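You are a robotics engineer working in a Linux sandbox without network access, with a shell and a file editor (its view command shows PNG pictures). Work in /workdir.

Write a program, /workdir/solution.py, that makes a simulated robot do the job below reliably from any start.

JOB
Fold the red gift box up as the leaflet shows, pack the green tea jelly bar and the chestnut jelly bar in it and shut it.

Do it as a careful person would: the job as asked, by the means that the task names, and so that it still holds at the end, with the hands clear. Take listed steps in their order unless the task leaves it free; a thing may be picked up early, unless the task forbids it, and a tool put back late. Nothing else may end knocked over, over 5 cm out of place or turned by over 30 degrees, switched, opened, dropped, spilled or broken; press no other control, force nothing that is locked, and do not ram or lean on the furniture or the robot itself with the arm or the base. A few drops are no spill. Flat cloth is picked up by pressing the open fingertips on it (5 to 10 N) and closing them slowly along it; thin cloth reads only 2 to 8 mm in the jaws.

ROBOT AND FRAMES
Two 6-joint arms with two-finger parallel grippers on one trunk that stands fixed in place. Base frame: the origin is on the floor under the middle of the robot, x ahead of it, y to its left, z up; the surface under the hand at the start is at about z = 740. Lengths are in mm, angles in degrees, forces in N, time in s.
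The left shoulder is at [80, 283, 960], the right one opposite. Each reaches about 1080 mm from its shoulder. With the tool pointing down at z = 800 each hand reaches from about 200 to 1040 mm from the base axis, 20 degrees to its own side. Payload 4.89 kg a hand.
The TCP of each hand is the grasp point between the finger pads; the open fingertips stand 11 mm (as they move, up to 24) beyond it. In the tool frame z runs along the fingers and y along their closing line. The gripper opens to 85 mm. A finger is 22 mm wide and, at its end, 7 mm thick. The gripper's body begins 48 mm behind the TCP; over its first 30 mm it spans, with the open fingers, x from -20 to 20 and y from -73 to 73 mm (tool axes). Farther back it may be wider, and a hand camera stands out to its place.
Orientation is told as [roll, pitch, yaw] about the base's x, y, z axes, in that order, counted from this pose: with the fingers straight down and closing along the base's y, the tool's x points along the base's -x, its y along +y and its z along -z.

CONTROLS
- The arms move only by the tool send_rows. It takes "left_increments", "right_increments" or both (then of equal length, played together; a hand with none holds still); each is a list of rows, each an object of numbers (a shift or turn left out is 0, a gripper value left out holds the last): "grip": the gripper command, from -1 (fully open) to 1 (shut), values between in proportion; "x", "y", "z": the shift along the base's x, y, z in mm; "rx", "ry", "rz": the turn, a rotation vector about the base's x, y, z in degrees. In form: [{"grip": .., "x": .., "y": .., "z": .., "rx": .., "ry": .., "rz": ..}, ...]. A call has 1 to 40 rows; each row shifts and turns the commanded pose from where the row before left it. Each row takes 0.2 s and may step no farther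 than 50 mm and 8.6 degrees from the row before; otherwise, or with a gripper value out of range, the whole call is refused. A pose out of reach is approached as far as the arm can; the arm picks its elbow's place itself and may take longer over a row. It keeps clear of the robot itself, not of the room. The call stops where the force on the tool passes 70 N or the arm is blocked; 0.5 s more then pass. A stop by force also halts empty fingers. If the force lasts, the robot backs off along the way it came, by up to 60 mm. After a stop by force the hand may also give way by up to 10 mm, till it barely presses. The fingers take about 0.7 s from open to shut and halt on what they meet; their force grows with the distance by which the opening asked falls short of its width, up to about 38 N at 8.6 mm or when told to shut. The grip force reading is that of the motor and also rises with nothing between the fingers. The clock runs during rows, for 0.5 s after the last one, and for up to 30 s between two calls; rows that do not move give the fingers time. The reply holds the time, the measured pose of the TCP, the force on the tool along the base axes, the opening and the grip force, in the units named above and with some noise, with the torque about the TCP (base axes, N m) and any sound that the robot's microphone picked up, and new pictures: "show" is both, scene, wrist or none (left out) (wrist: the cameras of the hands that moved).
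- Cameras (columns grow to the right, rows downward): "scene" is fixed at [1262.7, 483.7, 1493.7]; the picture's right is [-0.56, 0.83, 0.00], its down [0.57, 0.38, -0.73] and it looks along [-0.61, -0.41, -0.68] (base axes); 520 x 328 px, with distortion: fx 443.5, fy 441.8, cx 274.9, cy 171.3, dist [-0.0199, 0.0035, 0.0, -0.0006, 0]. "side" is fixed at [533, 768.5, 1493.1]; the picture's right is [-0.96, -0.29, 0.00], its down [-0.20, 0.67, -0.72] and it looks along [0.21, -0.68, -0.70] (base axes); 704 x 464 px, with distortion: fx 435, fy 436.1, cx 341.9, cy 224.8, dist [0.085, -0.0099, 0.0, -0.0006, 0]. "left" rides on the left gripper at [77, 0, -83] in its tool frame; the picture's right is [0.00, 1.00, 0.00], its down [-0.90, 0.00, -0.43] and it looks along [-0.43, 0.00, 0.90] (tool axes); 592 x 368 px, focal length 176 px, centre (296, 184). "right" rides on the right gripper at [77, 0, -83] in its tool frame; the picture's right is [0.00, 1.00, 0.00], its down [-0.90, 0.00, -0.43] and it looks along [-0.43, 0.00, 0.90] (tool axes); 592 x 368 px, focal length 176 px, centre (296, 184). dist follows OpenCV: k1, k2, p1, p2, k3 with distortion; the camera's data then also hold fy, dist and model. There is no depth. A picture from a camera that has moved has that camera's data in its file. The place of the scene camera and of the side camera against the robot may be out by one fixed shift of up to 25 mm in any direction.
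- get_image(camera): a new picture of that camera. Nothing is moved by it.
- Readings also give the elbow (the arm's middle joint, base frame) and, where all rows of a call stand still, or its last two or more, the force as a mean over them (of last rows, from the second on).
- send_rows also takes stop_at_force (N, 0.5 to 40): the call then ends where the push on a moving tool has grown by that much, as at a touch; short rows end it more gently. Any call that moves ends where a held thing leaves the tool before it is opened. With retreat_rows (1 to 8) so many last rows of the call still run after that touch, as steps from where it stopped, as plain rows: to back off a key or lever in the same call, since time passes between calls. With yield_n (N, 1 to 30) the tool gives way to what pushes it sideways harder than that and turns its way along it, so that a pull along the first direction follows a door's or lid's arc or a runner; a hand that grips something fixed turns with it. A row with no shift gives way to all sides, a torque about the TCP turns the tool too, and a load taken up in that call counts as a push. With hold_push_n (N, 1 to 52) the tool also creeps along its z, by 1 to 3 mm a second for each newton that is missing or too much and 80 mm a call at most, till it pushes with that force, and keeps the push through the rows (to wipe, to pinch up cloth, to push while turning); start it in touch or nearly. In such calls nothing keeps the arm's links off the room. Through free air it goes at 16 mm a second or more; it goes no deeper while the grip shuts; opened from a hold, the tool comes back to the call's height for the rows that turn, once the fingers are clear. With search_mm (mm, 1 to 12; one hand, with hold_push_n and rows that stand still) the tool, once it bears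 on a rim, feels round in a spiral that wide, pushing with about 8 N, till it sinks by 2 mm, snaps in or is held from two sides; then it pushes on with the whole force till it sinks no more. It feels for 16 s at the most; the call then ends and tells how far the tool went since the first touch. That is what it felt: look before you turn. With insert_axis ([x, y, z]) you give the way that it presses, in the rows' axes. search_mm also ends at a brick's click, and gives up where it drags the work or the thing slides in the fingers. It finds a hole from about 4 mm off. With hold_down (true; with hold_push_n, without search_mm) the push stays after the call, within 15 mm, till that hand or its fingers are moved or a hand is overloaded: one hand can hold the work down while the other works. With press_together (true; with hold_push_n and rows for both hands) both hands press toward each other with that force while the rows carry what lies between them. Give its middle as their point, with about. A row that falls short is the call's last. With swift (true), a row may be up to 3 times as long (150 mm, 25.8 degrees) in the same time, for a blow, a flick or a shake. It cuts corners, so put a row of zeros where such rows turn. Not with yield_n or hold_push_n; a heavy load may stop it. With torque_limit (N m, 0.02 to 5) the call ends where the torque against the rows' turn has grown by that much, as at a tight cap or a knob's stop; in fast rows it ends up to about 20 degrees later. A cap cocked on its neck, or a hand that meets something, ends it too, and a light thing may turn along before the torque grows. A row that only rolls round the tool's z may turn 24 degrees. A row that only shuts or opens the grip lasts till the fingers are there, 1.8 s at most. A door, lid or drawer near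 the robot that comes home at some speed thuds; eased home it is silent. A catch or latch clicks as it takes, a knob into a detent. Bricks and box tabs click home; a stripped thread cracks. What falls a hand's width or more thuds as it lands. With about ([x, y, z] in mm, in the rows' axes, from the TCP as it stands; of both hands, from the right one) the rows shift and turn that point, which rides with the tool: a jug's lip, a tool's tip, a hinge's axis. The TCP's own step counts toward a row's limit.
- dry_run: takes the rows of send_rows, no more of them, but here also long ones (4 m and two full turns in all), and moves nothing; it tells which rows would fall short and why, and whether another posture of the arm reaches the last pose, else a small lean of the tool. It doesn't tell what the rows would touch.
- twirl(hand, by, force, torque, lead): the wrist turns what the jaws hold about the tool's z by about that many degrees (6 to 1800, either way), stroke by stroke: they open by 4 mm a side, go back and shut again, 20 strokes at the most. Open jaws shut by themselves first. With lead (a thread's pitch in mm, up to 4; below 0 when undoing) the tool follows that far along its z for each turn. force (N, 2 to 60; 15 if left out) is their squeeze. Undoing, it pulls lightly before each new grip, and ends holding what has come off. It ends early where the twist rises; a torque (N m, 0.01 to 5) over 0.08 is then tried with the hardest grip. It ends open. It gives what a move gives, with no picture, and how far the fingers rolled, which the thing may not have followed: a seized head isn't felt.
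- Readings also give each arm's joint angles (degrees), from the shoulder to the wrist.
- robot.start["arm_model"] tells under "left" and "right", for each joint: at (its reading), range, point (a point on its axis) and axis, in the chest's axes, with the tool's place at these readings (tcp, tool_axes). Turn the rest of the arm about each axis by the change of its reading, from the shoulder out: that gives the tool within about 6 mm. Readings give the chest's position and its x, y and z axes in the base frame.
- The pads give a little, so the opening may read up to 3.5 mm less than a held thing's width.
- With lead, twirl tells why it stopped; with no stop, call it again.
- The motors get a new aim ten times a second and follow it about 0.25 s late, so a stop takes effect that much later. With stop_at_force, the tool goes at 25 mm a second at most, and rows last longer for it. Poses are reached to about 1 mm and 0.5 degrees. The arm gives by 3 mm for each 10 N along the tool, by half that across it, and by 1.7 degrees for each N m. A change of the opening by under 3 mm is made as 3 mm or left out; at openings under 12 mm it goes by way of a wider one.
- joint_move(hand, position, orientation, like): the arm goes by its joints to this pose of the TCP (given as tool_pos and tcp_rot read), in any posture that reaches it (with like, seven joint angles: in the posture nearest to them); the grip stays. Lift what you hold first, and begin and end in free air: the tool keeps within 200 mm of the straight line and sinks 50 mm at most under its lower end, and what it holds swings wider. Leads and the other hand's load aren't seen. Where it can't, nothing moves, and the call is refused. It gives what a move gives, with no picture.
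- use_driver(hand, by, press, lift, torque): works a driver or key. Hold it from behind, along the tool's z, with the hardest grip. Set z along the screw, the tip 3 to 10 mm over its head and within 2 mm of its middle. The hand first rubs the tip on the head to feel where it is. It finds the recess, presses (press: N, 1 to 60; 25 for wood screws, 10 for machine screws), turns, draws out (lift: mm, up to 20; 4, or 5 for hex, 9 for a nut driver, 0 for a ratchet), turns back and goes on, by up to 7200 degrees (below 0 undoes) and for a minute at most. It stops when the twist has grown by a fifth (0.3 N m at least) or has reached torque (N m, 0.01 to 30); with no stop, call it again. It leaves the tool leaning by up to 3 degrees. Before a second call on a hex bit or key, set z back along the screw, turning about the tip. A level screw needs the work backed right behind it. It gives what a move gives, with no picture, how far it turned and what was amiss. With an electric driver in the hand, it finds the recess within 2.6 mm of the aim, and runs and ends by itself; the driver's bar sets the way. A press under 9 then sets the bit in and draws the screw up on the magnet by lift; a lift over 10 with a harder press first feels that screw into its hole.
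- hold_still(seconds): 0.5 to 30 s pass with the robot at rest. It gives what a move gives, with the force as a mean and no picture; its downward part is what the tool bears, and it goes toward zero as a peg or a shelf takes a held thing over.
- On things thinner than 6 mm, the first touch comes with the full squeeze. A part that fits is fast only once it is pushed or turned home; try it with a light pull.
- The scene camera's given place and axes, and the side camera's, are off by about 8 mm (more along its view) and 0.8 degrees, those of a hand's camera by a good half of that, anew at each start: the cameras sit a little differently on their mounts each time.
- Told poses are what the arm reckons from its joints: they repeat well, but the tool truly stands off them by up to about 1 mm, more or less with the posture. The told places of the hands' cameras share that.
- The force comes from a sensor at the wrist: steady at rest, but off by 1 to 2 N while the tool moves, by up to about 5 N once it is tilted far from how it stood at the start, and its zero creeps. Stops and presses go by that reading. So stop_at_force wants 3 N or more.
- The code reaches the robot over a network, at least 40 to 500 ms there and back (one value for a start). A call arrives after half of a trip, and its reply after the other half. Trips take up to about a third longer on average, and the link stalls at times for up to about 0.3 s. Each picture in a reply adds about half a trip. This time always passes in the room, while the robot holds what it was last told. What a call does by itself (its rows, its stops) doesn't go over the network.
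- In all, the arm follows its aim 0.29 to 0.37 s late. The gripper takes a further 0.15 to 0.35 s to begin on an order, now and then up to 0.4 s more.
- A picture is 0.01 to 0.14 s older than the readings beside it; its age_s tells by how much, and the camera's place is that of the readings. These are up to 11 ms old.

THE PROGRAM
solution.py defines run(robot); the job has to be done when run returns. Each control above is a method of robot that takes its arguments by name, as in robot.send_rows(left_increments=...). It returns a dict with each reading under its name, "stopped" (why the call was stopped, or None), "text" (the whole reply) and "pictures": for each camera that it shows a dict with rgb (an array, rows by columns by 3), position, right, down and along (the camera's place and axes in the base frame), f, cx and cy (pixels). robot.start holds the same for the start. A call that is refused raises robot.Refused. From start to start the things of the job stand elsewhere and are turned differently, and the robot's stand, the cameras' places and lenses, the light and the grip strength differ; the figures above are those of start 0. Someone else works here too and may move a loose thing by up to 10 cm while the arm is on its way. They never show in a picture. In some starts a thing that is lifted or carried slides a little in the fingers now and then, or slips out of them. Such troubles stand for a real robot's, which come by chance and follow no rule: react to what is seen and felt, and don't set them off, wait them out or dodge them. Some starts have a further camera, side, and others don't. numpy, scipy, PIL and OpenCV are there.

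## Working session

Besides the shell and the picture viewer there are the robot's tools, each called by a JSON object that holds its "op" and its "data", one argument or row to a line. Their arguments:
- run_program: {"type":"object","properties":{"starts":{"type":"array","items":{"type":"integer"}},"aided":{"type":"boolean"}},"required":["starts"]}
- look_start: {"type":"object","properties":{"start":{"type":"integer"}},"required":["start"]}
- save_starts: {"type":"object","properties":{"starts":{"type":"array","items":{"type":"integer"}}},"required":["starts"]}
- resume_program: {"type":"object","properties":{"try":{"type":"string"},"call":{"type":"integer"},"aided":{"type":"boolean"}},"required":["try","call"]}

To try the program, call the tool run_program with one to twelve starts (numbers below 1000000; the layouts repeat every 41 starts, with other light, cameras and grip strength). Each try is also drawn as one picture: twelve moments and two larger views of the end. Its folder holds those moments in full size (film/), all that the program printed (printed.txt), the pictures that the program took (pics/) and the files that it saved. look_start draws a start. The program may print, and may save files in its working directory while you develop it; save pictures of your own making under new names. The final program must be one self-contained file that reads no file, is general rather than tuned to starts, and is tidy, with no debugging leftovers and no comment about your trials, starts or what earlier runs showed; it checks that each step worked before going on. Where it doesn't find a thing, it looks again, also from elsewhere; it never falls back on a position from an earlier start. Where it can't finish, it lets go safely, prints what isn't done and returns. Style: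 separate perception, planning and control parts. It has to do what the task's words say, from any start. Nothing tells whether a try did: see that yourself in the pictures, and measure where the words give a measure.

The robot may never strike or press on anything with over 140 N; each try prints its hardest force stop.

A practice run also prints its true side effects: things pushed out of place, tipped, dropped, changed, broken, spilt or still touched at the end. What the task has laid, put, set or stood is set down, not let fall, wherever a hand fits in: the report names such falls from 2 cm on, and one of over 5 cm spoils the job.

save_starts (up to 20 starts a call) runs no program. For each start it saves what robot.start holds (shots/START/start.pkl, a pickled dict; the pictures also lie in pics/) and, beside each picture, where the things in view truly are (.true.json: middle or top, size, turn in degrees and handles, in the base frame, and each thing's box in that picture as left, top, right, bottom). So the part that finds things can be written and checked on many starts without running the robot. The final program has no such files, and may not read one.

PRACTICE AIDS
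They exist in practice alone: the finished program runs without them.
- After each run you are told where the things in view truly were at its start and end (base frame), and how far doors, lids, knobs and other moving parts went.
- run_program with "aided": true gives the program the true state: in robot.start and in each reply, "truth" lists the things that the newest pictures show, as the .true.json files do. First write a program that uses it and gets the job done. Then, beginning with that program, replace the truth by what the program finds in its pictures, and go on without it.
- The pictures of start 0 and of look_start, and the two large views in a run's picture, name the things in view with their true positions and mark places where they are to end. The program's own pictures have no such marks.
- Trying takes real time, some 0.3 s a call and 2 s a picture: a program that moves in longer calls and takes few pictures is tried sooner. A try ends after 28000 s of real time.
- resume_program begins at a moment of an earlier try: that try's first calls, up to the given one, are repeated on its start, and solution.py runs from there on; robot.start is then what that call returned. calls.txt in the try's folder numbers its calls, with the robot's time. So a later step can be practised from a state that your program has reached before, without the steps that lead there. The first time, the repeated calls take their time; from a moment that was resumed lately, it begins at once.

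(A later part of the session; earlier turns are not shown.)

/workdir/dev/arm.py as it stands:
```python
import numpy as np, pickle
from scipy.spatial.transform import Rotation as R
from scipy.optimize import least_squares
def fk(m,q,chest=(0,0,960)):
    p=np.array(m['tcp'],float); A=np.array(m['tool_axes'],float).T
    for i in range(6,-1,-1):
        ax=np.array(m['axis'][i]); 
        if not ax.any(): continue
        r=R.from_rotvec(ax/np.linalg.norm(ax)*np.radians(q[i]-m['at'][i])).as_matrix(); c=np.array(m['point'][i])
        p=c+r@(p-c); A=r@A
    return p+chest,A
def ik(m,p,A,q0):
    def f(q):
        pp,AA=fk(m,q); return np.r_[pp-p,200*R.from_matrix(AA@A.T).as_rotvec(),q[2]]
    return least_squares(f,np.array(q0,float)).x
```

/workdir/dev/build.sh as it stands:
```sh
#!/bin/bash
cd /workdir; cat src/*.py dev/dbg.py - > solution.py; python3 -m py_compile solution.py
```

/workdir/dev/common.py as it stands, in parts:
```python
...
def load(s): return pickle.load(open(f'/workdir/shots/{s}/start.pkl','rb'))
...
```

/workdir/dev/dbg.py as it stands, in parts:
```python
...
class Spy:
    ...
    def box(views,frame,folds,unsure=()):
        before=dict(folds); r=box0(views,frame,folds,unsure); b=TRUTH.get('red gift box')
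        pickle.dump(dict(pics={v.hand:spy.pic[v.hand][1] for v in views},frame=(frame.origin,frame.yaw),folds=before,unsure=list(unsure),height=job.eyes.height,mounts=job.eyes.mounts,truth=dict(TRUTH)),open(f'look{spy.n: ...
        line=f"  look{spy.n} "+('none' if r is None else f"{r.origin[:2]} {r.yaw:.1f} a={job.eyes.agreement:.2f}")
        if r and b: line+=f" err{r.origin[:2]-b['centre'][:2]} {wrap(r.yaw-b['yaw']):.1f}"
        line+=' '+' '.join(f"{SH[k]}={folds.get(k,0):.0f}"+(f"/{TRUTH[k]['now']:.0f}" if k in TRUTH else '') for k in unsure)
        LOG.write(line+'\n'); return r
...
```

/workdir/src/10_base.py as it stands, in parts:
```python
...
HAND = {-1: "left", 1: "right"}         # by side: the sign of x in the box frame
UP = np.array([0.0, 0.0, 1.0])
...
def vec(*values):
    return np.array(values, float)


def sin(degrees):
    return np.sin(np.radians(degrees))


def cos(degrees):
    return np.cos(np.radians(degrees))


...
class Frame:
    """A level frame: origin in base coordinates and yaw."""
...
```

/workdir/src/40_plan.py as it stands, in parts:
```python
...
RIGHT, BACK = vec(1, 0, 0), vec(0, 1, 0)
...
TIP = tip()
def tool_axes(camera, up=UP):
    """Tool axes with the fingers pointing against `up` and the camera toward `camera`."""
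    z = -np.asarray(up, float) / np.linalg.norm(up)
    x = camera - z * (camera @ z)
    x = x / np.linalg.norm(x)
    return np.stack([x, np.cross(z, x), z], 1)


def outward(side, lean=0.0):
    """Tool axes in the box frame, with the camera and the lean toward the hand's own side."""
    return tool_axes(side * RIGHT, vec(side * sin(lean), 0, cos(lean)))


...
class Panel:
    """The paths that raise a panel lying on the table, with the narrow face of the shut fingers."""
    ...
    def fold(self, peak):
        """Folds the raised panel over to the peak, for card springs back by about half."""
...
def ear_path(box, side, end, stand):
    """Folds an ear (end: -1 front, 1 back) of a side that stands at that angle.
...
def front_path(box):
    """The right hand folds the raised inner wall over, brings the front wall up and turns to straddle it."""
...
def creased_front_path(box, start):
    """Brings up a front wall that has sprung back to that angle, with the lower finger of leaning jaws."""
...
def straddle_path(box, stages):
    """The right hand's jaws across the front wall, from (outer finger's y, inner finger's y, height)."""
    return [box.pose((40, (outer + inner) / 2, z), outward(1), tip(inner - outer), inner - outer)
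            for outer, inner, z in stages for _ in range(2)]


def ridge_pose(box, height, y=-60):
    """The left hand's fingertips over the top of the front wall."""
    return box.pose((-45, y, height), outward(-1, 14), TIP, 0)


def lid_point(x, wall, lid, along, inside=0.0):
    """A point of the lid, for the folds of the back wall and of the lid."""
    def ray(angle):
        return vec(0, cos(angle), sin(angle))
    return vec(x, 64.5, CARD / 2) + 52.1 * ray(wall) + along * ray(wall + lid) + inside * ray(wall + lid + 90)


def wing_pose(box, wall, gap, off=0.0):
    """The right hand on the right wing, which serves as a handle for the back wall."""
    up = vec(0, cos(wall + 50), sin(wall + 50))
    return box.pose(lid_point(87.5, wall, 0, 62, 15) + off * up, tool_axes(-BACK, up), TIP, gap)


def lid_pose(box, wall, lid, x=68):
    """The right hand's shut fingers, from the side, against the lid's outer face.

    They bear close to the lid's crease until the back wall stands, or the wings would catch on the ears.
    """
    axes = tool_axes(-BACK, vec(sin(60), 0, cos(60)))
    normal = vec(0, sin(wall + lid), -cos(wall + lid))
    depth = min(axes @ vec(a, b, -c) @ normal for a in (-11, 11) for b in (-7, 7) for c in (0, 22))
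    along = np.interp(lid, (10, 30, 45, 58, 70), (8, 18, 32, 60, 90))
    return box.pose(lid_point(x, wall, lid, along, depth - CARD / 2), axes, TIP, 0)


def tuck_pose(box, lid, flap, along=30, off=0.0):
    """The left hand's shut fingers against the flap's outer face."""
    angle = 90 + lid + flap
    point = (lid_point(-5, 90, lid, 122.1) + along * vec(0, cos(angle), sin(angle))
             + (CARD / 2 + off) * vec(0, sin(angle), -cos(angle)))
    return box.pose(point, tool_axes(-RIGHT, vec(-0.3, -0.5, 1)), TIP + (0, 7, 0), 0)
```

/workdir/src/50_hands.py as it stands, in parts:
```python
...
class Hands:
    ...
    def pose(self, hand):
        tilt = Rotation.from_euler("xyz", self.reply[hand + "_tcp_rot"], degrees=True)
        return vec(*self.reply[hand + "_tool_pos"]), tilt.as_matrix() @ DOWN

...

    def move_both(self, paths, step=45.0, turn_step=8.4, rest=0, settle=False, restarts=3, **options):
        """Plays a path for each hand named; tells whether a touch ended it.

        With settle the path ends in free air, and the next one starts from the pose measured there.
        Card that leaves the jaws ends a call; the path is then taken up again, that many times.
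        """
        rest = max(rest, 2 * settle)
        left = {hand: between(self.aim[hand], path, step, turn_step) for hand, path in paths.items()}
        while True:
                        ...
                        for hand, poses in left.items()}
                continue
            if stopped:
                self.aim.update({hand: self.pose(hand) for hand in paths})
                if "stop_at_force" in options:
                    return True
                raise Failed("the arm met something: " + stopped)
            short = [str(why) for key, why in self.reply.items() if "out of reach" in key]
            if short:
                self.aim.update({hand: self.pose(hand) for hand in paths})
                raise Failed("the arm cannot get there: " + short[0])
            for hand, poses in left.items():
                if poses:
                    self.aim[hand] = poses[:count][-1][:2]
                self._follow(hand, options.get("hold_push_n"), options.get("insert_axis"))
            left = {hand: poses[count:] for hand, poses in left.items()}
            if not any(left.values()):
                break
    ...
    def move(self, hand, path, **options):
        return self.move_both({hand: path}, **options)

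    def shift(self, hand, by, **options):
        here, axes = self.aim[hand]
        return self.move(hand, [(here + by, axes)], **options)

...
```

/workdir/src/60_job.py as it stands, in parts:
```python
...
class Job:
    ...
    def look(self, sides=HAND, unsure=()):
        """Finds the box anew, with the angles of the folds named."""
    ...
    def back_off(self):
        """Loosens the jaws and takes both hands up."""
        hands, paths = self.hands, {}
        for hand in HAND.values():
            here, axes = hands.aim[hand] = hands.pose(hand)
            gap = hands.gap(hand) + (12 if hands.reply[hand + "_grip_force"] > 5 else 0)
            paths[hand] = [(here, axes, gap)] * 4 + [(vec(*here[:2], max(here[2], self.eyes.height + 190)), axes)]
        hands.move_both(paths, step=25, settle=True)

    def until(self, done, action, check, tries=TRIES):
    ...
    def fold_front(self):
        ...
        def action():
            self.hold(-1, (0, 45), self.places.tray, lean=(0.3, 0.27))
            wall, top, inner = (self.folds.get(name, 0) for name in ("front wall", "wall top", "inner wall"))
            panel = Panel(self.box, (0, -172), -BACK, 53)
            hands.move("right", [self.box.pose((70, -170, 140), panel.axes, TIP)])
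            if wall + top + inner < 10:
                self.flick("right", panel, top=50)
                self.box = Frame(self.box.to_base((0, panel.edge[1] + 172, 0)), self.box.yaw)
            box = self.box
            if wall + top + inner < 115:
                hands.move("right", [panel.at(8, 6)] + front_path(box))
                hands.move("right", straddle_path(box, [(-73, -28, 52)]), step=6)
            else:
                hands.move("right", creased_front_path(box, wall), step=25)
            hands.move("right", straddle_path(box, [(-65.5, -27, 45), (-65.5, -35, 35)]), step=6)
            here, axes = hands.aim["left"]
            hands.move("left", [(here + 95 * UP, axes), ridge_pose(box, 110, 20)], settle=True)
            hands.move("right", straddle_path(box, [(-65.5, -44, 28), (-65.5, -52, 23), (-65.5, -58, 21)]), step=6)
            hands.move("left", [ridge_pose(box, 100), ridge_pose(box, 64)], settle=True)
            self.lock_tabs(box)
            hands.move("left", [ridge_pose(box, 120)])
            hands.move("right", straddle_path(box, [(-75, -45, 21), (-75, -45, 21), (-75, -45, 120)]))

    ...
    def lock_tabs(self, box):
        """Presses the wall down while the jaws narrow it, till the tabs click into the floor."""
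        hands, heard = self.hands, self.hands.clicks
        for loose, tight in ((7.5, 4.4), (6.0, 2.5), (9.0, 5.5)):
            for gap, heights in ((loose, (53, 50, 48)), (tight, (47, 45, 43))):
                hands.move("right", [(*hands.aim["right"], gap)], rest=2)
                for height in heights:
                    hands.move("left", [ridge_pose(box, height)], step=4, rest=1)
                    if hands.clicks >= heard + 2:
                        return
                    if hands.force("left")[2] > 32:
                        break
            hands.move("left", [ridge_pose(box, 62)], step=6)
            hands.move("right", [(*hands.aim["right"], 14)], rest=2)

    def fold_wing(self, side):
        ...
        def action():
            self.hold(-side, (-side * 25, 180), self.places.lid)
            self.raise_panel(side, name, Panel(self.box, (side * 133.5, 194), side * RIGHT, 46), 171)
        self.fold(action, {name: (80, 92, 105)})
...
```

```bash
cd /workdir; python3 - <<'E'
p='src/40_plan.py'; s=open(p).read()
s=s.replace('''    return box.pose((-45, y, height), outward(-1, 14), TIP, 0)''','''    return box.pose((-45, y, height), tool_axes(-BACK, vec(-sin(14), 0, cos(14))), TIP + (0, 7, 0), 0)''')
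a=s.index('def wing_pose('); b=s.index('def lid_pose(')
s=s[:a]+'''def wing_pose(box, wall, gap, above=0.0):
    """The right hand on the right wing, which serves as a handle for the back wall.

    It starts leaning away from the robot, the less the farther off the box is.
    """
    slope = np.interp(box.origin[0], (400, 590), (48, 68)) + 0.93 * wall
    point = lid_point(87.5, wall, 0, 62, 15) + above * UP
    return box.pose(point, tool_axes(-BACK, vec(0, cos(slope), sin(slope))), TIP, gap)


'''+s[b:]
open(p,'w').write(s)
p='src/60_job.py'; s=open(p).read()
s=s.replace("((loose, (53, 50, 48)), (tight, (47, 45, 43)))","((loose, (50, 47, 45)), (tight, (44, 42, 40)))").replace("ridge_pose(box, 64)], settle","ridge_pose(box, 61)], settle").replace("[ridge_pose(box, 62)], step=6","[ridge_pose(box, 60)], step=6")
s=s.replace("side * RIGHT, 46), 171)","side * RIGHT, 46), 177)")
s=s.replace("        hands.move_both(paths, step=25, settle=True)\n","        hands.move_both(paths, step=25, settle=True, exact=False)\n")
open(p,'w').write(s)
p='src/50_hands.py'; s=open(p).read()
s=s.replace("settle=False, restarts=3, **options):","settle=False, restarts=3, exact=True, **options):")
s=s.replace("            if short:\n","            if short and exact:\n")
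open(p,'w').write(s)
E
cat > dev/t_reach.py <<'E'
import sys,pickle,glob; sys.path.insert(0,'dev')
exec(''.join(open(f).read() for f in sorted(glob.glob('src/[1-4]*.py'))))
from arm import *
st=pickle.load(open('shots/31/start.pkl','rb')); M=st['arm_model']
np.set_printoptions(suppress=True,precision=0,linewidth=200)
print(M['right']['range'],M['left']['range'])
def chk(name,hand,path):
    m=M[hand]; q=np.array(st[hand+'_joint angles'],float); Q=[];E=0
    for p,A,*_ in path:
        q=ik(m,p,A,q); Q.append(q); E=max(E,np.linalg.norm(fk(m,q)[0]-p))
    Q=np.array(Q); print(f'{name:14s}{hand[0]} err {E:.0f}',Q.min(0)[[0,1,3,4,5,6]],Q.max(0)[[0,1,3,4,5,6]])
for x in (383,490,590):
    b=Frame((x,0,740),-90); print('box',x)
    chk('wing','right',[wing_pose(b,0,0,110)]+[wing_pose(b,w,0) for w in range(0,91,10)]+[wing_pose(b,45,0,70)])
    chk('flap','right',[b.pose((110,280,140),tool_axes(BACK),TIP)]+Panel(b,(20,283.5),BACK,44.8).fold(120))
    chk('lid','right',[lid_pose(b,30,10,130)]+[lid_pose(b,90,l) for l in (10,50,91)])
    chk('tuck','left',[tuck_pose(b,58,50,off=70),tuck_pose(b,70,116)])
for x in (463,590,698):
    b=Frame((x,0,740),-90); print('tray',x)
    chk('front','right',front_path(b))
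    chk('cfront','right',creased_front_path(b,50))
    chk('ridge','left',[ridge_pose(b,110,20),ridge_pose(b,50)])
    for s in HAND:
        for e in (1,-1): chk(f'ear{e}',HAND[s],ear_path(b,s,e,86))
E
python3 dev/t_reach.py; python3 - <<'E'
import glob
exec(''.join(open(f).read() for f in sorted(glob.glob('/workdir/src/[1-4]*.py'))))
b=Frame((0,0,0),0); p,A,_=ridge_pose(b,50); print([ (p+A@(TIP+(0,y,0))).round(1) for y in (-7,7)])
E
```

```text
[[-170.0, 170.0], [-95.0, 112.0], [0.0, 0.0], [2.0, 164.0], [-66.0, 273.0], [-170.0, 170.0], [-175.0, 175.0]] [[-170.0, 170.0], [-95.0, 112.0], [0.0, 0.0], [2.0, 164.0], [-66.0, 273.0], [-170.0, 170.0], [-175.0, 175.0]]
box 383
wing          r err 0 [16. 14. 65. 69. 79. 12.] [ 39.  52. 140. 193. 115.  31.]
flap          r err 0 [ 16.  31.  79. 117.  90. 196.] [ 25.  48.  91. 130.  90. 205.]
lid           r err 0 [-10.  23. 131. 152.  30. -19.] [ -2.  37. 153. 178.  31.  -4.]
tuck          l err 0 [ 45.  -2. 140. 167.  97. -50.] [ 50.  21. 142. 192. 100. -46.]
box 490
wing          r err 0 [14. 23. 47. 69. 82. 12.] [ 33.  59. 131. 209. 115.  23.]
flap          r err 0 [ 14.  43.  56. 107.  90. 194.] [ 21.  60.  71. 120.  90. 201.]
lid           r err 0 [ -8.  30. 113. 143.  30. -15.] [ -1.  43. 137. 166.  31.  -3.]
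tuck          l err 0 [ 35.   5. 133. 168.  92. -59.] [ 39.  25. 133. 188.  94. -56.]
box 590
wing          r err 0 [14. 31. 28. 69. 85. 13.] [ 28.  66. 119. 221. 114.  18.]
flap          r err 0 [ 12.  59.  13.  88.  90. 192.] [ 19.  80.  46. 108.  90. 199.]
lid           r err 0 [ -7.  37.  95. 134.  30. -13.] [ -1.  50. 121. 156.  31.  -2.]
tuck          l err 0 [ 28.  13. 122. 166.  89. -65.] [ 31.  30. 123. 182.  90. -63.]
tray 463
front         r err 0 [ 32.  19. 113. 136.  90. -58.] [ 46.  23. 129. 152.  90.  46.]
cfront        r err 0 [ 32.  12. 119. 141.  90. -58.] [ 49.  32. 137. 196. 118. -48.]
ridge         l err 0 [ 22.  17. 116. 138.  77.  23.] [ 26.  18. 128. 152.  77.  27.]
ear1          l err 0 [  17.   23.  104.  132.   86. -161.] [ 24.  32. 117. 144.  86.  18.]
ear-1         l err 0 [  24.    6.  123.  140.   86. -155.] [ 31.  22. 136. 152.  87.  30.]
ear1          r err 0 [  17.   23.  104.  132.   86. -161.] [ 24.  32. 117. 144.  86.  18.]
ear-1         r err 0 [ 24.   6. 123. 140.  86. 205.] [ 31.  22. 136. 152.  87. 390.]
tray 590
front         r err 0 [ 26.  27.  97. 130.  90. -64.] [ 36.  33. 118. 146.  90.  36.]
cfront        r err 0 [ 25.  20. 103. 134.  90. -65.] [ 37.  36. 127. 195. 112. -59.]
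ridge         l err 0 [ 18.  27.  97. 130.  77.  18.] [ 20.  29. 112. 144.  77.  21.]
ear1          l err 0 [  13.   36.   82.  123.   86. -164.] [ 20.  43.  98. 135.  86.  15.]
ear-1         l err 0 [  19.   17.  106.  134.   86. -161.] [ 24.  31. 120. 145.  86.  23.]
ear1          r err 0 [  13.   36.   82.  123.   86. -164.] [ 20.  43.  98. 135.  86.  15.]
ear-1         r err 0 [ 19.  17. 106. 134.  86. 199.] [ 24.  31. 120. 145.  86. 383.]
tray 698
front         r err 0 [ 22.  34.  79. 122.  90. -68.] [ 30.  43. 105. 140.  90.  30.]
cfront        r err 0 [ 22.  27.  86. 126.  90. -68.] [ 30.  41. 114. 189. 108. -65.]
ridge         l err 0 [ 15.  36.  78. 122.  77.  16.] [ 17.  40.  95. 136.  77.  18.]
ear1          l err 0 [  12.   46.   59.  111.   86. -166.] [ 17.  55.  78. 126.  86.  13.]
ear-1         l err 0 [  15.   28.   89.  128.   86. -165.] [ 20.  40. 104. 138.  86.  19.]
ear1          r err 0 [  12.   46.   59.  111.   86. -166.] [ 17.  55.  78. 126.  86.  13.]
ear-1         r err 0 [ 15.  28.  89. 128.  86. 195.] [ 20.  40. 104. 138.  86. 379.]
[array([-31.4, -60. ,  53.4]), array([-45., -60.,  50.])]
```

```bash
cd /workdir; read n st < runs/039_start31/state6.txt
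(cat <<'E'
def test(job):
    hands=job.hands; box=job.box=Frame((594,0,740),-90)
    hands.shift('left',70*UP)
    hands.aim['left']=hands.pose('left')
    hands.move("right", straddle_path(box, [(-75, -45, 21), (-75, -45, 21), (-75, -45, 120)]))
    job.folds.update({'front wall':90,'wall top':87,'inner wall':92})
    job.look(unsure=['front wall','wall top','inner wall'])
    return True
E
printf '\ndef run(robot):\n    dev_run(robot,"%s",6,99,253,test=test)\n' "$st") | dev/build.sh
```

```text
(no output)
```

{"op": "resume_program", "data": {
  "try": "041_start31",
  "call": 253,
  "aided": true
}}

```text
start 31: the program ran to its end; ended at 867 s after 238 calls; force stops 0; side effects: none; picture: runs/045_start31/film.png
truly, at the start (base frame, mm): red gift box middle [682.0, 48.0, 741.0], turned 47.0 degrees; green tea jelly bar middle [771.0, 240.0, 751.0], turned 146.0 degrees; red gift box inside top [681.0, 49.0, 742.0], turned 47.0 degrees; chestnut jelly bar middle [747.0, -274.0, 751.0], turned 178.0 degrees; red gift box right lid wing middle [623.0, 250.0, 741.0], turned to 0.0 degrees (shut 90.0, open 0.0); red gift box lid flap middle [491.0, 226.0, 741.0], turned to -0.0 degrees (shut 90.0, open 0.0); red gift box lid middle [552.0, 169.0, 741.0], turned to 0.0 degrees (shut 90.0, open 0.0); red gift box right back ear middle [696.0, 195.0, 741.0], turned to 0.0 degrees (shut 90.0, open 0.0); red gift box back wall middle [616.0, 110.0, 741.0], turned to -0.0 degrees (shut 90.0, open 0.0); red gift box right side middle [762.0, 134.0, 741.0], turned to -0.0 degrees (shut 90.0, open 0.0); red gift box left lid wing middle [476.0, 93.0, 741.0], turned to 0.0 degrees (shut 90.0, open 0.0); red gift box left front ear middle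 [669.0, -100.0, 741.0], turned to -0.0 degrees (shut 90.0, open 0.0); red gift box left side middle [602.0, -37.0, 741.0], turned to -0.0 degrees (shut 90.0, open 0.0); red gift box left back ear middle [536.0, 24.0, 741.0], turned to 0.0 degrees (shut 90.0, open 0.0); red gift box right front ear middle [828.0, 71.0, 741.0], turned to -0.0 degrees (shut 90.0, open 0.0); red gift box front wall middle [748.0, -14.0, 741.0], turned to -0.0 degrees (shut 90.0, open 0.0)
truly, at the end (base frame, mm): red gift box middle [485.0, 19.0, 741.0], turned -123.0 degrees; green tea jelly bar middle [504.0, 50.0, 753.0], turned -121.0 degrees; red gift box inside top [486.0, 19.0, 742.0], turned -123.0 degrees; chestnut jelly bar middle [466.0, -9.0, 753.0], turned 58.0 degrees; red gift box lid flap middle [648.0, -87.0, 875.0], turned to 57.0 degrees (shut 90.0, open 0.0); red gift box right lid wing middle [555.0, -132.0, 831.0], turned to 86.6 degrees (shut 90.0, open 0.0); red gift box lid middle [612.0, -63.0, 814.0], turned to 0.0 degrees (shut 90.0, open 0.0); red gift box left lid wing middle [651.0, 17.0, 831.0], turned to 86.5 degrees (shut 90.0, open 0.0)
truly, parts that move: red gift box right lid wing turns from 90 (shut) to 0 (open) degrees: 0 at the start, 0 to 90.2 on the way, 86.6 at the end; red gift box lid flap turns from 90 (shut) to 0 (open) degrees: -0 at the start, -0 to 57.2 on the way, 57 at the end; red gift box lid turns from 90 (shut) to 0 (open) degrees: 0 at the start, -1.2 to 6.6 on the way, 0 at the end; red gift box right back ear turns from 90 (shut) to 0 (open) degrees: 0 at the start, 0 to 90 on the way, 89.1 at the end; red gift box back wall turns from 90 (shut) to 0 (open) degrees: -0 at the start, -1.3 to 90.5 on the way, 40.1 at the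 end; red gift box right side turns from 90 (shut) to 0 (open) degrees: -0 at the start, -0 to 89.2 on the way, 89 at the end; red gift box left lid wing turns from 90 (shut) to 0 (open) degrees: 0 at the start, 0 to 86.6 on the way, 86.5 at the end; red gift box left front ear turns from 90 (shut) to 0 (open) degrees: -0 at the start, -0 to 91.3 on the way, 89.6 at the end
Backing off: the box is not held where it should be
FAILED 13 shut the lid the box is not to be seen as it should be call 491
```

```bash
cd /workdir; grep -v '^[0-9]' runs/045_start31/log.txt | cut -c1-170; grep -n click runs/045_start31/log.txt | cut -c1-150
```

```text
  look258 [593.5  -2. ] -89.6 a=0.95 err[-0.5 -1. ] 0.4 FW=52/51 WT=31/38 IW=80/73
== 6 fold the front wall over and lock its tabs after call 258 t=461.4
  look261 [593.3  -2.5] -89.4 a=0.94 err[-0.7 -1.5] 0.6 
  look266 [593.6  -2.4] -89.4 a=0.87 err[-1.4 -0.4] 0.6 
  look309 [589.6  -3.3] -89.1 a=0.96 err[-0.4 -1.3] -0.1 FW=44/51 WT=61/38 IW=51/73 LS=82/82 RS=87/82
  look312 [589.3  -3.1] -88.9 a=0.89 err[-0.7 -1.1] 0.1 
  look317 [589.7  -3.3] -88.9 a=0.87 err[-1.3 -1.3] 0.1 
  look345 [588.2  -3.5] -88.3 a=0.96 err[-0.8 -0.5] 0.7 FW=89/90 WT=87/86 IW=92/93 LS=89/89 RS=90/89
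== 7 crease the left wing after call 345 t=609.1
  look348 [588.1  -3.4] -88.6 a=0.97 err[-0.9 -0.4] 0.4 
  look355 [553.4  -1.2] -88.4 a=0.95 err[-0.6 -1.2] -0.4 
  look359 [553.4  -1.2] -88.2 a=0.97 err[-0.6 -1.2] -0.2 LW=2/1
  look362 [553.4  -1.3] -88.3 a=0.97 err[-0.6 -1.3] -0.3 
  look369 [544.5  -0.1] -88.3 a=0.96 err[-0.5 -1.1] -0.3 
  look379 [544.2   0. ] -88.1 a=0.95 err[-0.8 -1. ] -0.1 LW=90/87
== 8 crease the right wing after call 379 t=662.0
  look382 [544.    0.1] -88.0 a=0.95 err[-1.  -0.9] 0.0 
  look387 [544.    0.1] -87.9 a=0.95 err[-1.  -0.9] 0.1 
  look397 [544.6   0. ] -88.2 a=0.96 err[-0.4 -1. ] 0.8 RW=91/87
== 9 crease the flap after call 397 t=693.2
  look400 [544.6   0.1] -88.3 a=0.96 err[-0.4 -0.9] 0.7 
  look405 [544.3   0. ] -88.3 a=0.95 err[-1.7 -1. ] 0.7 
  look417 [544.2   1.1] -88.6 a=0.96 err[-0.8 -0.9] 0.4 FL=59/57
== 10 fold the back wall up after call 417 t=728.1
  look420 [543.6   1. ] -88.6 a=0.95 err[-1.4 -1. ] 0.4 
  look425 [543.9   1.3] -88.6 a=0.93 err[-1.1 -0.7] 0.4 
  look433 [544.4   1.2] -88.6 a=0.88 err[-1.6 -0.8] 0.4 BW=30/31 LID=-0/-1
== 11 pack the green tea jelly bar after call 433 t=761.2
  look436 [544.9   1.5] -88.6 a=0.89 err[-1.1 -0.5] 0.4 
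  bar439 green [788.  392.8] -90.2 a=0.84 err[ 1.  -0.2] -0.2
  look450 [544.1   2.3] -88.6 a=0.69 err[-1.9  0.3] 0.4 
  bar450 green [545.6  34.6] -88.2 a=1.00 err[-0.4  0.6] -0.2
== 12 pack the chestnut jelly bar after call 450 t=791.6
  look453 [544.7   1.3] -88.6 a=0.88 err[-1.3 -0.7] 0.4 
  bar456 yellow [ 774.1 -311.9] -89.7 a=0.57 err[ 1.1 -0.9] 0.3
  look467 [546.5   2.9] -89.0 a=0.53 err[ 0.5 -1.1] -0.0 
  bar467 yellow [548.2 -30.6] -87.7 a=0.72 err[ 2.2 -0.6] 0.3
== 13 shut the lid after call 467 t=823.0
  look470 [544.4   3.2] -88.6 a=0.90 err[-1.6 -0.8] 0.4 
  look482 none BW=89/40 LID=91/0 FL=88/57
  look485 none BW=89/40 LID=91/0 FL=88/57
  look488 none BW=89/40 LID=91/0 FL=88/57
  look491 none BW=89/40 LID=91/0 FL=88/57
FAILED the box is not to be seen as it should be
94:340 t=601.5 l[2] [530.1, 41.1, 816.7] F[1.3, 11.8, 24.0] g0.0/28.6 (r F[-0.3, -9.5, -1.4]) heard: click, click
```

```bash
cd /workdir; awk '$1>=272 && $1<=306 || $1>=322 && $1<=342 || $1>=349 && $1<=354 || $1>=426 && $1<=431 || $1>=471 && $1<=480' runs/045_start31/log.txt | cut -c1-140
```

```text
272 t=494.7 l[5] [534.8, 43.8, 832.6] F[1.8, 10.7, 13.7] g0.0/28.4 (r F[-1.4, -10.9, -7.1]) 
273 t=496.0 (l F[1.7, 10.7, 13.7]) r[3] [532.1, -45.6, 778.2] F[-1.0, -10.8, -7.2] g8.1/1.6 
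274 t=497.9 l[6] [534.2, 42.2, 824.0] F[1.4, 1.8, -1.4] g0.0/28.5 (r F[0.2, -2.4, 1.3]) stopped in row 4 (right hand): the held thing left t
275 t=499.4 l[4] [534.2, 42.6, 819.9] F[0.2, 8.0, 10.2] g0.0/28.9 (r F[1.1, -7.4, -8.9]) 
276 t=500.6 l[2] [534.5, 42.3, 819.1] F[0.2, 6.9, 13.7] g0.0/28.5 (r F[1.3, -7.1, -10.2]) 
277 t=501.7 l[2] [534.8, 42.3, 818.4] F[0.6, 6.3, 16.9] g0.0/28.3 (r F[1.5, -6.8, -10.1]) 
278 t=503.4 (l F[1.2, 6.6, 16.7]) r[3] [530.6, -50.2, 769.9] F[-0.1, -6.7, -4.2] g6.3/7.5 
279 t=504.5 l[2] [535.0, 42.4, 818.2] F[0.3, 7.0, 19.7] g0.0/28.6 (r F[0.3, -6.7, -4.6]) 
280 t=505.6 l[2] [535.0, 42.4, 818.2] F[1.1, 9.6, 22.8] g0.0/28.6 (r F[0.4, -7.1, -4.4]) 
281 t=506.8 l[2] [535.2, 42.4, 817.9] F[-0.4, 10.4, 26.9] g0.0/29.0 (r F[0.8, -7.1, -4.9]) 
282 t=508.3 l[4] [533.5, 42.5, 825.8] F[1.5, 6.5, -1.6] g0.0/28.3 (r F[-0.4, -7.1, -0.8]) 
283 t=510.0 (l F[1.4, 7.3, -1.4]) r[3] [531.2, -49.4, 774.4] F[-0.4, -7.5, -0.4] g14.1/0.3 
284 t=511.7 (l F[0.4, 6.2, -1.4]) r[3] [531.6, -49.7, 774.2] F[-0.2, -7.0, -0.7] g6.3/6.7 
285 t=513.3 l[4] [533.9, 42.1, 820.8] F[0.5, 7.8, 10.8] g0.0/28.4 (r F[1.1, -7.2, -1.0]) 
286 t=514.4 l[2] [534.4, 42.3, 819.4] F[-0.5, 9.2, 14.1] g0.0/29.0 (r F[1.1, -7.6, -1.2]) 
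287 t=515.5 l[2] [534.5, 42.3, 819.0] F[-0.2, 7.5, 16.9] g0.0/28.1 (r F[2.3, -7.4, -2.5]) 
288 t=517.2 (l F[0.6, 7.5, 16.7]) r[3] [530.9, -49.8, 771.1] F[0.3, -6.3, -2.4] g6.3/14.2 
289 t=518.4 l[2] [534.5, 42.1, 818.8] F[0.0, 7.3, 19.1] g0.0/28.7 (r F[0.4, -6.7, -2.6]) 
290 t=519.5 l[2] [534.6, 42.0, 818.6] F[-1.3, 7.9, 23.7] g0.0/28.6 (r F[0.7, -6.3, -2.8]) 
291 t=520.6 l[2] [534.7, 42.0, 818.5] F[-2.4, 8.5, 28.4] g0.0/28.2 (r F[1.2, -6.4, -3.0]) 
292 t=522.2 l[4] [533.4, 43.1, 825.7] F[2.0, 6.2, -1.8] g0.0/28.7 (r F[-1.3, -6.9, -0.6]) 
293 t=523.7 (l F[1.7, 6.9, -1.7]) r[3] [532.0, -49.1, 774.8] F[-0.9, -7.6, 0.1] g11.8/0.6 
294 t=525.4 (l F[0.8, 6.2, -1.5]) r[3] [531.5, -48.9, 774.6] F[-0.8, -6.6, -0.5] g8.5/0.5 
295 t=526.9 l[4] [533.7, 42.3, 820.2] F[0.6, 7.3, 9.0] g0.0/28.7 (r F[0.9, -7.1, -3.6]) 
296 t=528.1 l[2] [533.4, 42.2, 819.0] F[-0.7, 7.3, 13.4] g0.0/28.4 (r F[1.1, -7.2, -10.6]) 
297 t=529.2 l[2] [534.3, 42.3, 818.5] F[-1.5, 8.4, 17.3] g0.0/28.6 (r F[1.6, -7.3, -11.0]) 
298 t=531.7 (l F[1.0, 0.2, 1.2]) r[3] [530.8, -50.0, 770.4] F[-0.2, -0.7, 0.1] g6.7/1.2 stopped in row 3 (right hand): the held thing left t
299 t=533.6 (l F[-0.4, 10.5, 12.0]) r[3] [531.6, -46.6, 779.2] F[1.1, -11.7, -13.6] g6.3/2.6 
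300 t=534.8 l[2] [536.0, 44.5, 823.5] F[-0.6, 10.4, 13.0] g0.0/28.6 (r F[1.8, -11.4, -14.4]) 
301 t=535.9 l[2] [536.0, 45.2, 820.8] F[0.4, 11.3, 12.0] g0.0/28.2 (r F[0.3, -10.5, -9.5]) 
302 t=537.0 l[2] [535.9, 44.7, 820.1] F[0.5, 10.3, 13.7] g0.0/28.4 (r F[0.2, -11.0, -9.9]) 
303 t=538.5 l[4] [534.6, 45.0, 830.1] F[2.5, 9.8, -6.6] g0.0/28.0 (r F[-1.6, -10.7, 5.2]) 
304 t=540.3 (l F[2.9, 10.1, -7.1]) r[3] [533.6, -45.0, 787.4] F[-1.5, -10.5, 5.4] g14.8/1.2 
305 t=541.4 l[2] [534.6, 42.5, 893.1] F[1.6, -0.4, -1.3] g0.0/28.7 (r F[-0.1, -0.1, -0.2]) 
306 t=543.7 (l F[1.3, 10.7, 5.3]) r[8] [533.9, -47.2, 880.6] F[0.0, -11.3, -7.3] g30.3/0.2 
322 t=576.2 (l F[1.1, -0.7, -0.8]) r[8] [529.7, -44.8, 788.1] F[-1.9, 1.0, 8.2] g7.8/7.1 
323 t=578.1 l[5] [529.2, 41.2, 831.1] F[1.8, -0.3, -1.3] g0.0/28.4 (r F[-0.3, 0.3, -0.4]) stopped in row 5 (right hand): the held thing left
324 t=579.5 l[3] [530.1, 40.3, 830.1] F[0.6, 5.7, 5.7] g0.0/28.4 (r F[-0.6, -5.2, -4.9]) 
325 t=580.8 (l F[0.9, 5.2, 5.6]) r[3] [527.9, -50.4, 776.4] F[-0.8, -5.2, -5.2] g7.8/1.2 
326 t=582.5 l[5] [529.9, 40.1, 819.3] F[0.4, 10.0, 15.6] g0.0/28.2 (r F[-0.6, -9.5, -13.3]) 
327 t=583.6 l[2] [530.7, 39.9, 817.7] F[1.2, 10.4, 19.6] g0.0/28.1 (r F[-0.5, -11.0, -7.3]) 
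328 t=584.8 l[2] [530.7, 39.9, 817.7] F[1.7, 9.0, 23.3] g0.0/28.6 (r F[-0.9, -10.9, -6.8]) 
329 t=586.5 (l F[2.0, 9.1, 22.3]) r[3] [527.3, -51.7, 775.8] F[-0.7, -11.4, 0.0] g6.3/9.0 
330 t=587.6 l[2] [530.9, 40.0, 817.4] F[1.5, 9.1, 24.8] g0.0/29.0 (r F[-0.2, -11.4, -0.4]) 
331 t=588.8 l[2] [531.3, 40.3, 816.9] F[1.0, 9.2, 28.4] g0.0/28.0 (r F[0.5, -11.0, -0.6]) 
332 t=589.9 l[2] [531.4, 40.3, 816.8] F[0.1, 9.7, 31.9] g0.0/28.6 (r F[0.5, -10.7, -1.2]) 
333 t=591.4 l[4] [528.9, 41.1, 821.3] F[3.1, 10.3, -1.8] g0.0/28.5 (r F[-2.9, -10.1, 0.5]) 
334 t=593.1 (l F[3.0, 9.4, -1.1]) r[3] [528.2, -50.9, 779.6] F[-2.7, -10.0, 0.0] g14.1/0.1 
335 t=594.8 (l F[3.0, 10.9, -2.0]) r[3] [528.6, -50.6, 779.3] F[-2.7, -10.7, 0.3] g6.3/2.3 
336 t=596.4 l[4] [529.7, 41.1, 817.3] F[1.7, 12.2, 12.6] g0.0/28.5 (r F[-1.3, -10.0, -0.4]) 
337 t=597.5 l[2] [530.3, 41.3, 817.0] F[0.0, 10.6, 18.0] g0.0/27.7 (r F[0.2, -9.6, 0.2]) 
338 t=598.6 l[2] [530.3, 41.3, 816.9] F[0.9, 12.2, 20.7] g0.0/28.2 (r F[0.0, -9.9, 0.1]) 
339 t=600.4 (l F[1.1, 11.4, 20.8]) r[3] [528.5, -51.0, 776.1] F[-0.4, -9.5, -1.8] g6.3/16.1 
340 t=601.5 l[2] [530.1, 41.1, 816.7] F[1.3, 11.8, 24.0] g0.0/28.6 (r F[-0.3, -9.5, -1.4]) heard: click, click
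341 t=602.6 l[2] [528.5, 38.6, 881.7] F[0.8, -0.3, -1.3] g0.0/27.8 (r F[-0.7, -0.4, 0.5]) 
342 t=604.9 (l F[1.9, 12.1, 6.4]) r[8] [529.4, -52.4, 873.6] F[-0.9, -12.2, -7.4] g29.6/0.1 
349 t=614.8 (l F[2.4, -0.5, -1.7]) r[3] [768.9, -31.6, 775.5] F[-0.7, 0.5, 0.8] g0.0/31.5 
350 t=616.7 (l F[2.3, -0.6, -1.3]) r[8] [768.6, -31.9, 768.4] F[-0.7, 1.3, 1.2] g0.0/28.8 stopped in row 6 (right hand): F
351 t=618.2 (l F[2.3, -0.8, -1.6]) r[4] [768.6, -31.9, 767.9] F[-4.1, 0.0, 13.7] g0.0/29.2 
352 t=619.9 (l F[2.2, -0.8, -1.6]) r[5] [721.6, -28.9, 767.9] F[1.1, -1.8, 13.5] g0.0/29.1 
353 t=621.6 (l F[2.3, -0.6, -1.5]) r[5] [721.6, -29.0, 767.7] F[-1.3, -1.5, 23.7] g0.0/28.8 
354 t=624.0 l[4] [594.3, 123.8, 976.3] F[2.6, -0.9, -1.4] g0.0/28.4 (r F[-1.8, -1.7, 23.7]) 
426 t=743.8 (l F[-2.2, 0.2, 23.2]) r[17] [735.6, -81.0, 826.3] F[-1.4, 0.1, 0.2] g25.9/0.0 
427 t=747.1 (l F[-1.7, 0.4, 23.3]) r[8] [735.5, -82.6, 777.5] F[-1.2, -2.6, 0.9] g1.9/32.3 
428 t=755.4 (l F[-0.6, 1.8, 22.6]) r[36] [674.3, -83.8, 925.4] F[0.5, 1.4, -0.5] g24.1/0.1 
429 t=756.5 (l F[-1.0, 3.2, 22.6]) r[2] [635.5, -144.4, 955.1] F[0.2, 0.9, -0.8] g24.1/0.0 
430 t=757.9 l[3] [537.7, 34.0, 880.9] F[2.4, -0.7, -0.8] g0.0/31.8 (r F[0.1, 0.9, -0.6]) 
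431 t=761.2 l[13] [564.2, 123.3, 971.4] F[2.1, -0.7, -1.5] g0.0/31.7 r[13] [564.3, -119.7, 975.6] F[-0.7, 0.5, 0.1] g0.0/31.3 
471 t=831.4 (l F[2.2, -0.8, -1.3]) r[17] [677.3, -144.4, 767.8] F[0.1, 1.8, -0.3] g0.0/28.6 
472 t=835.4 (l F[2.2, -1.0, -1.2]) r[16] [622.7, -83.2, 814.4] F[0.9, 1.3, -0.3] g0.0/28.6 
473 t=838.5 (l F[2.1, -0.5, -1.0]) r[12] [566.5, -84.5, 846.4] F[1.5, 1.6, -0.8] g0.0/28.7 
474 t=840.8 l[8] [456.7, 13.1, 876.3] F[1.3, -1.5, 0.9] g0.0/31.1 (r F[0.8, 1.7, -0.8]) 
475 t=843.0 l[7] [484.7, 12.4, 846.1] F[1.5, -1.6, 0.8] g0.0/30.7 (r F[0.9, 2.0, -0.3]) 
476 t=844.9 l[6] [473.6, 12.9, 822.1] F[1.7, -1.3, 0.9] g0.0/31.3 r[6] [526.1, -85.1, 835.2] F[0.3, 0.8, 0.9] g0.0/28.6 
477 t=846.6 l[5] [452.1, 98.9, 912.6] F[1.3, -0.8, -1.1] g0.0/31.1 (r F[0.2, 1.4, 0.8]) 
478 t=849.7 (l F[1.7, -0.7, -1.5]) r[12] [522.0, -85.5, 810.0] F[0.7, 1.2, 0.2] g0.0/29.0 
479 t=851.6 (l F[1.6, -0.7, -1.5]) r[6] [521.0, -85.6, 900.0] F[0.2, 1.6, -0.8] g0.0/28.8 
480 t=855.2 l[14] [564.3, 125.2, 975.5] F[1.9, -0.8, -0.8] g0.0/31.3 r[14] [564.2, -117.5, 975.9] F[-0.3, 0.6, -0.4] g0.0/28.0 
```

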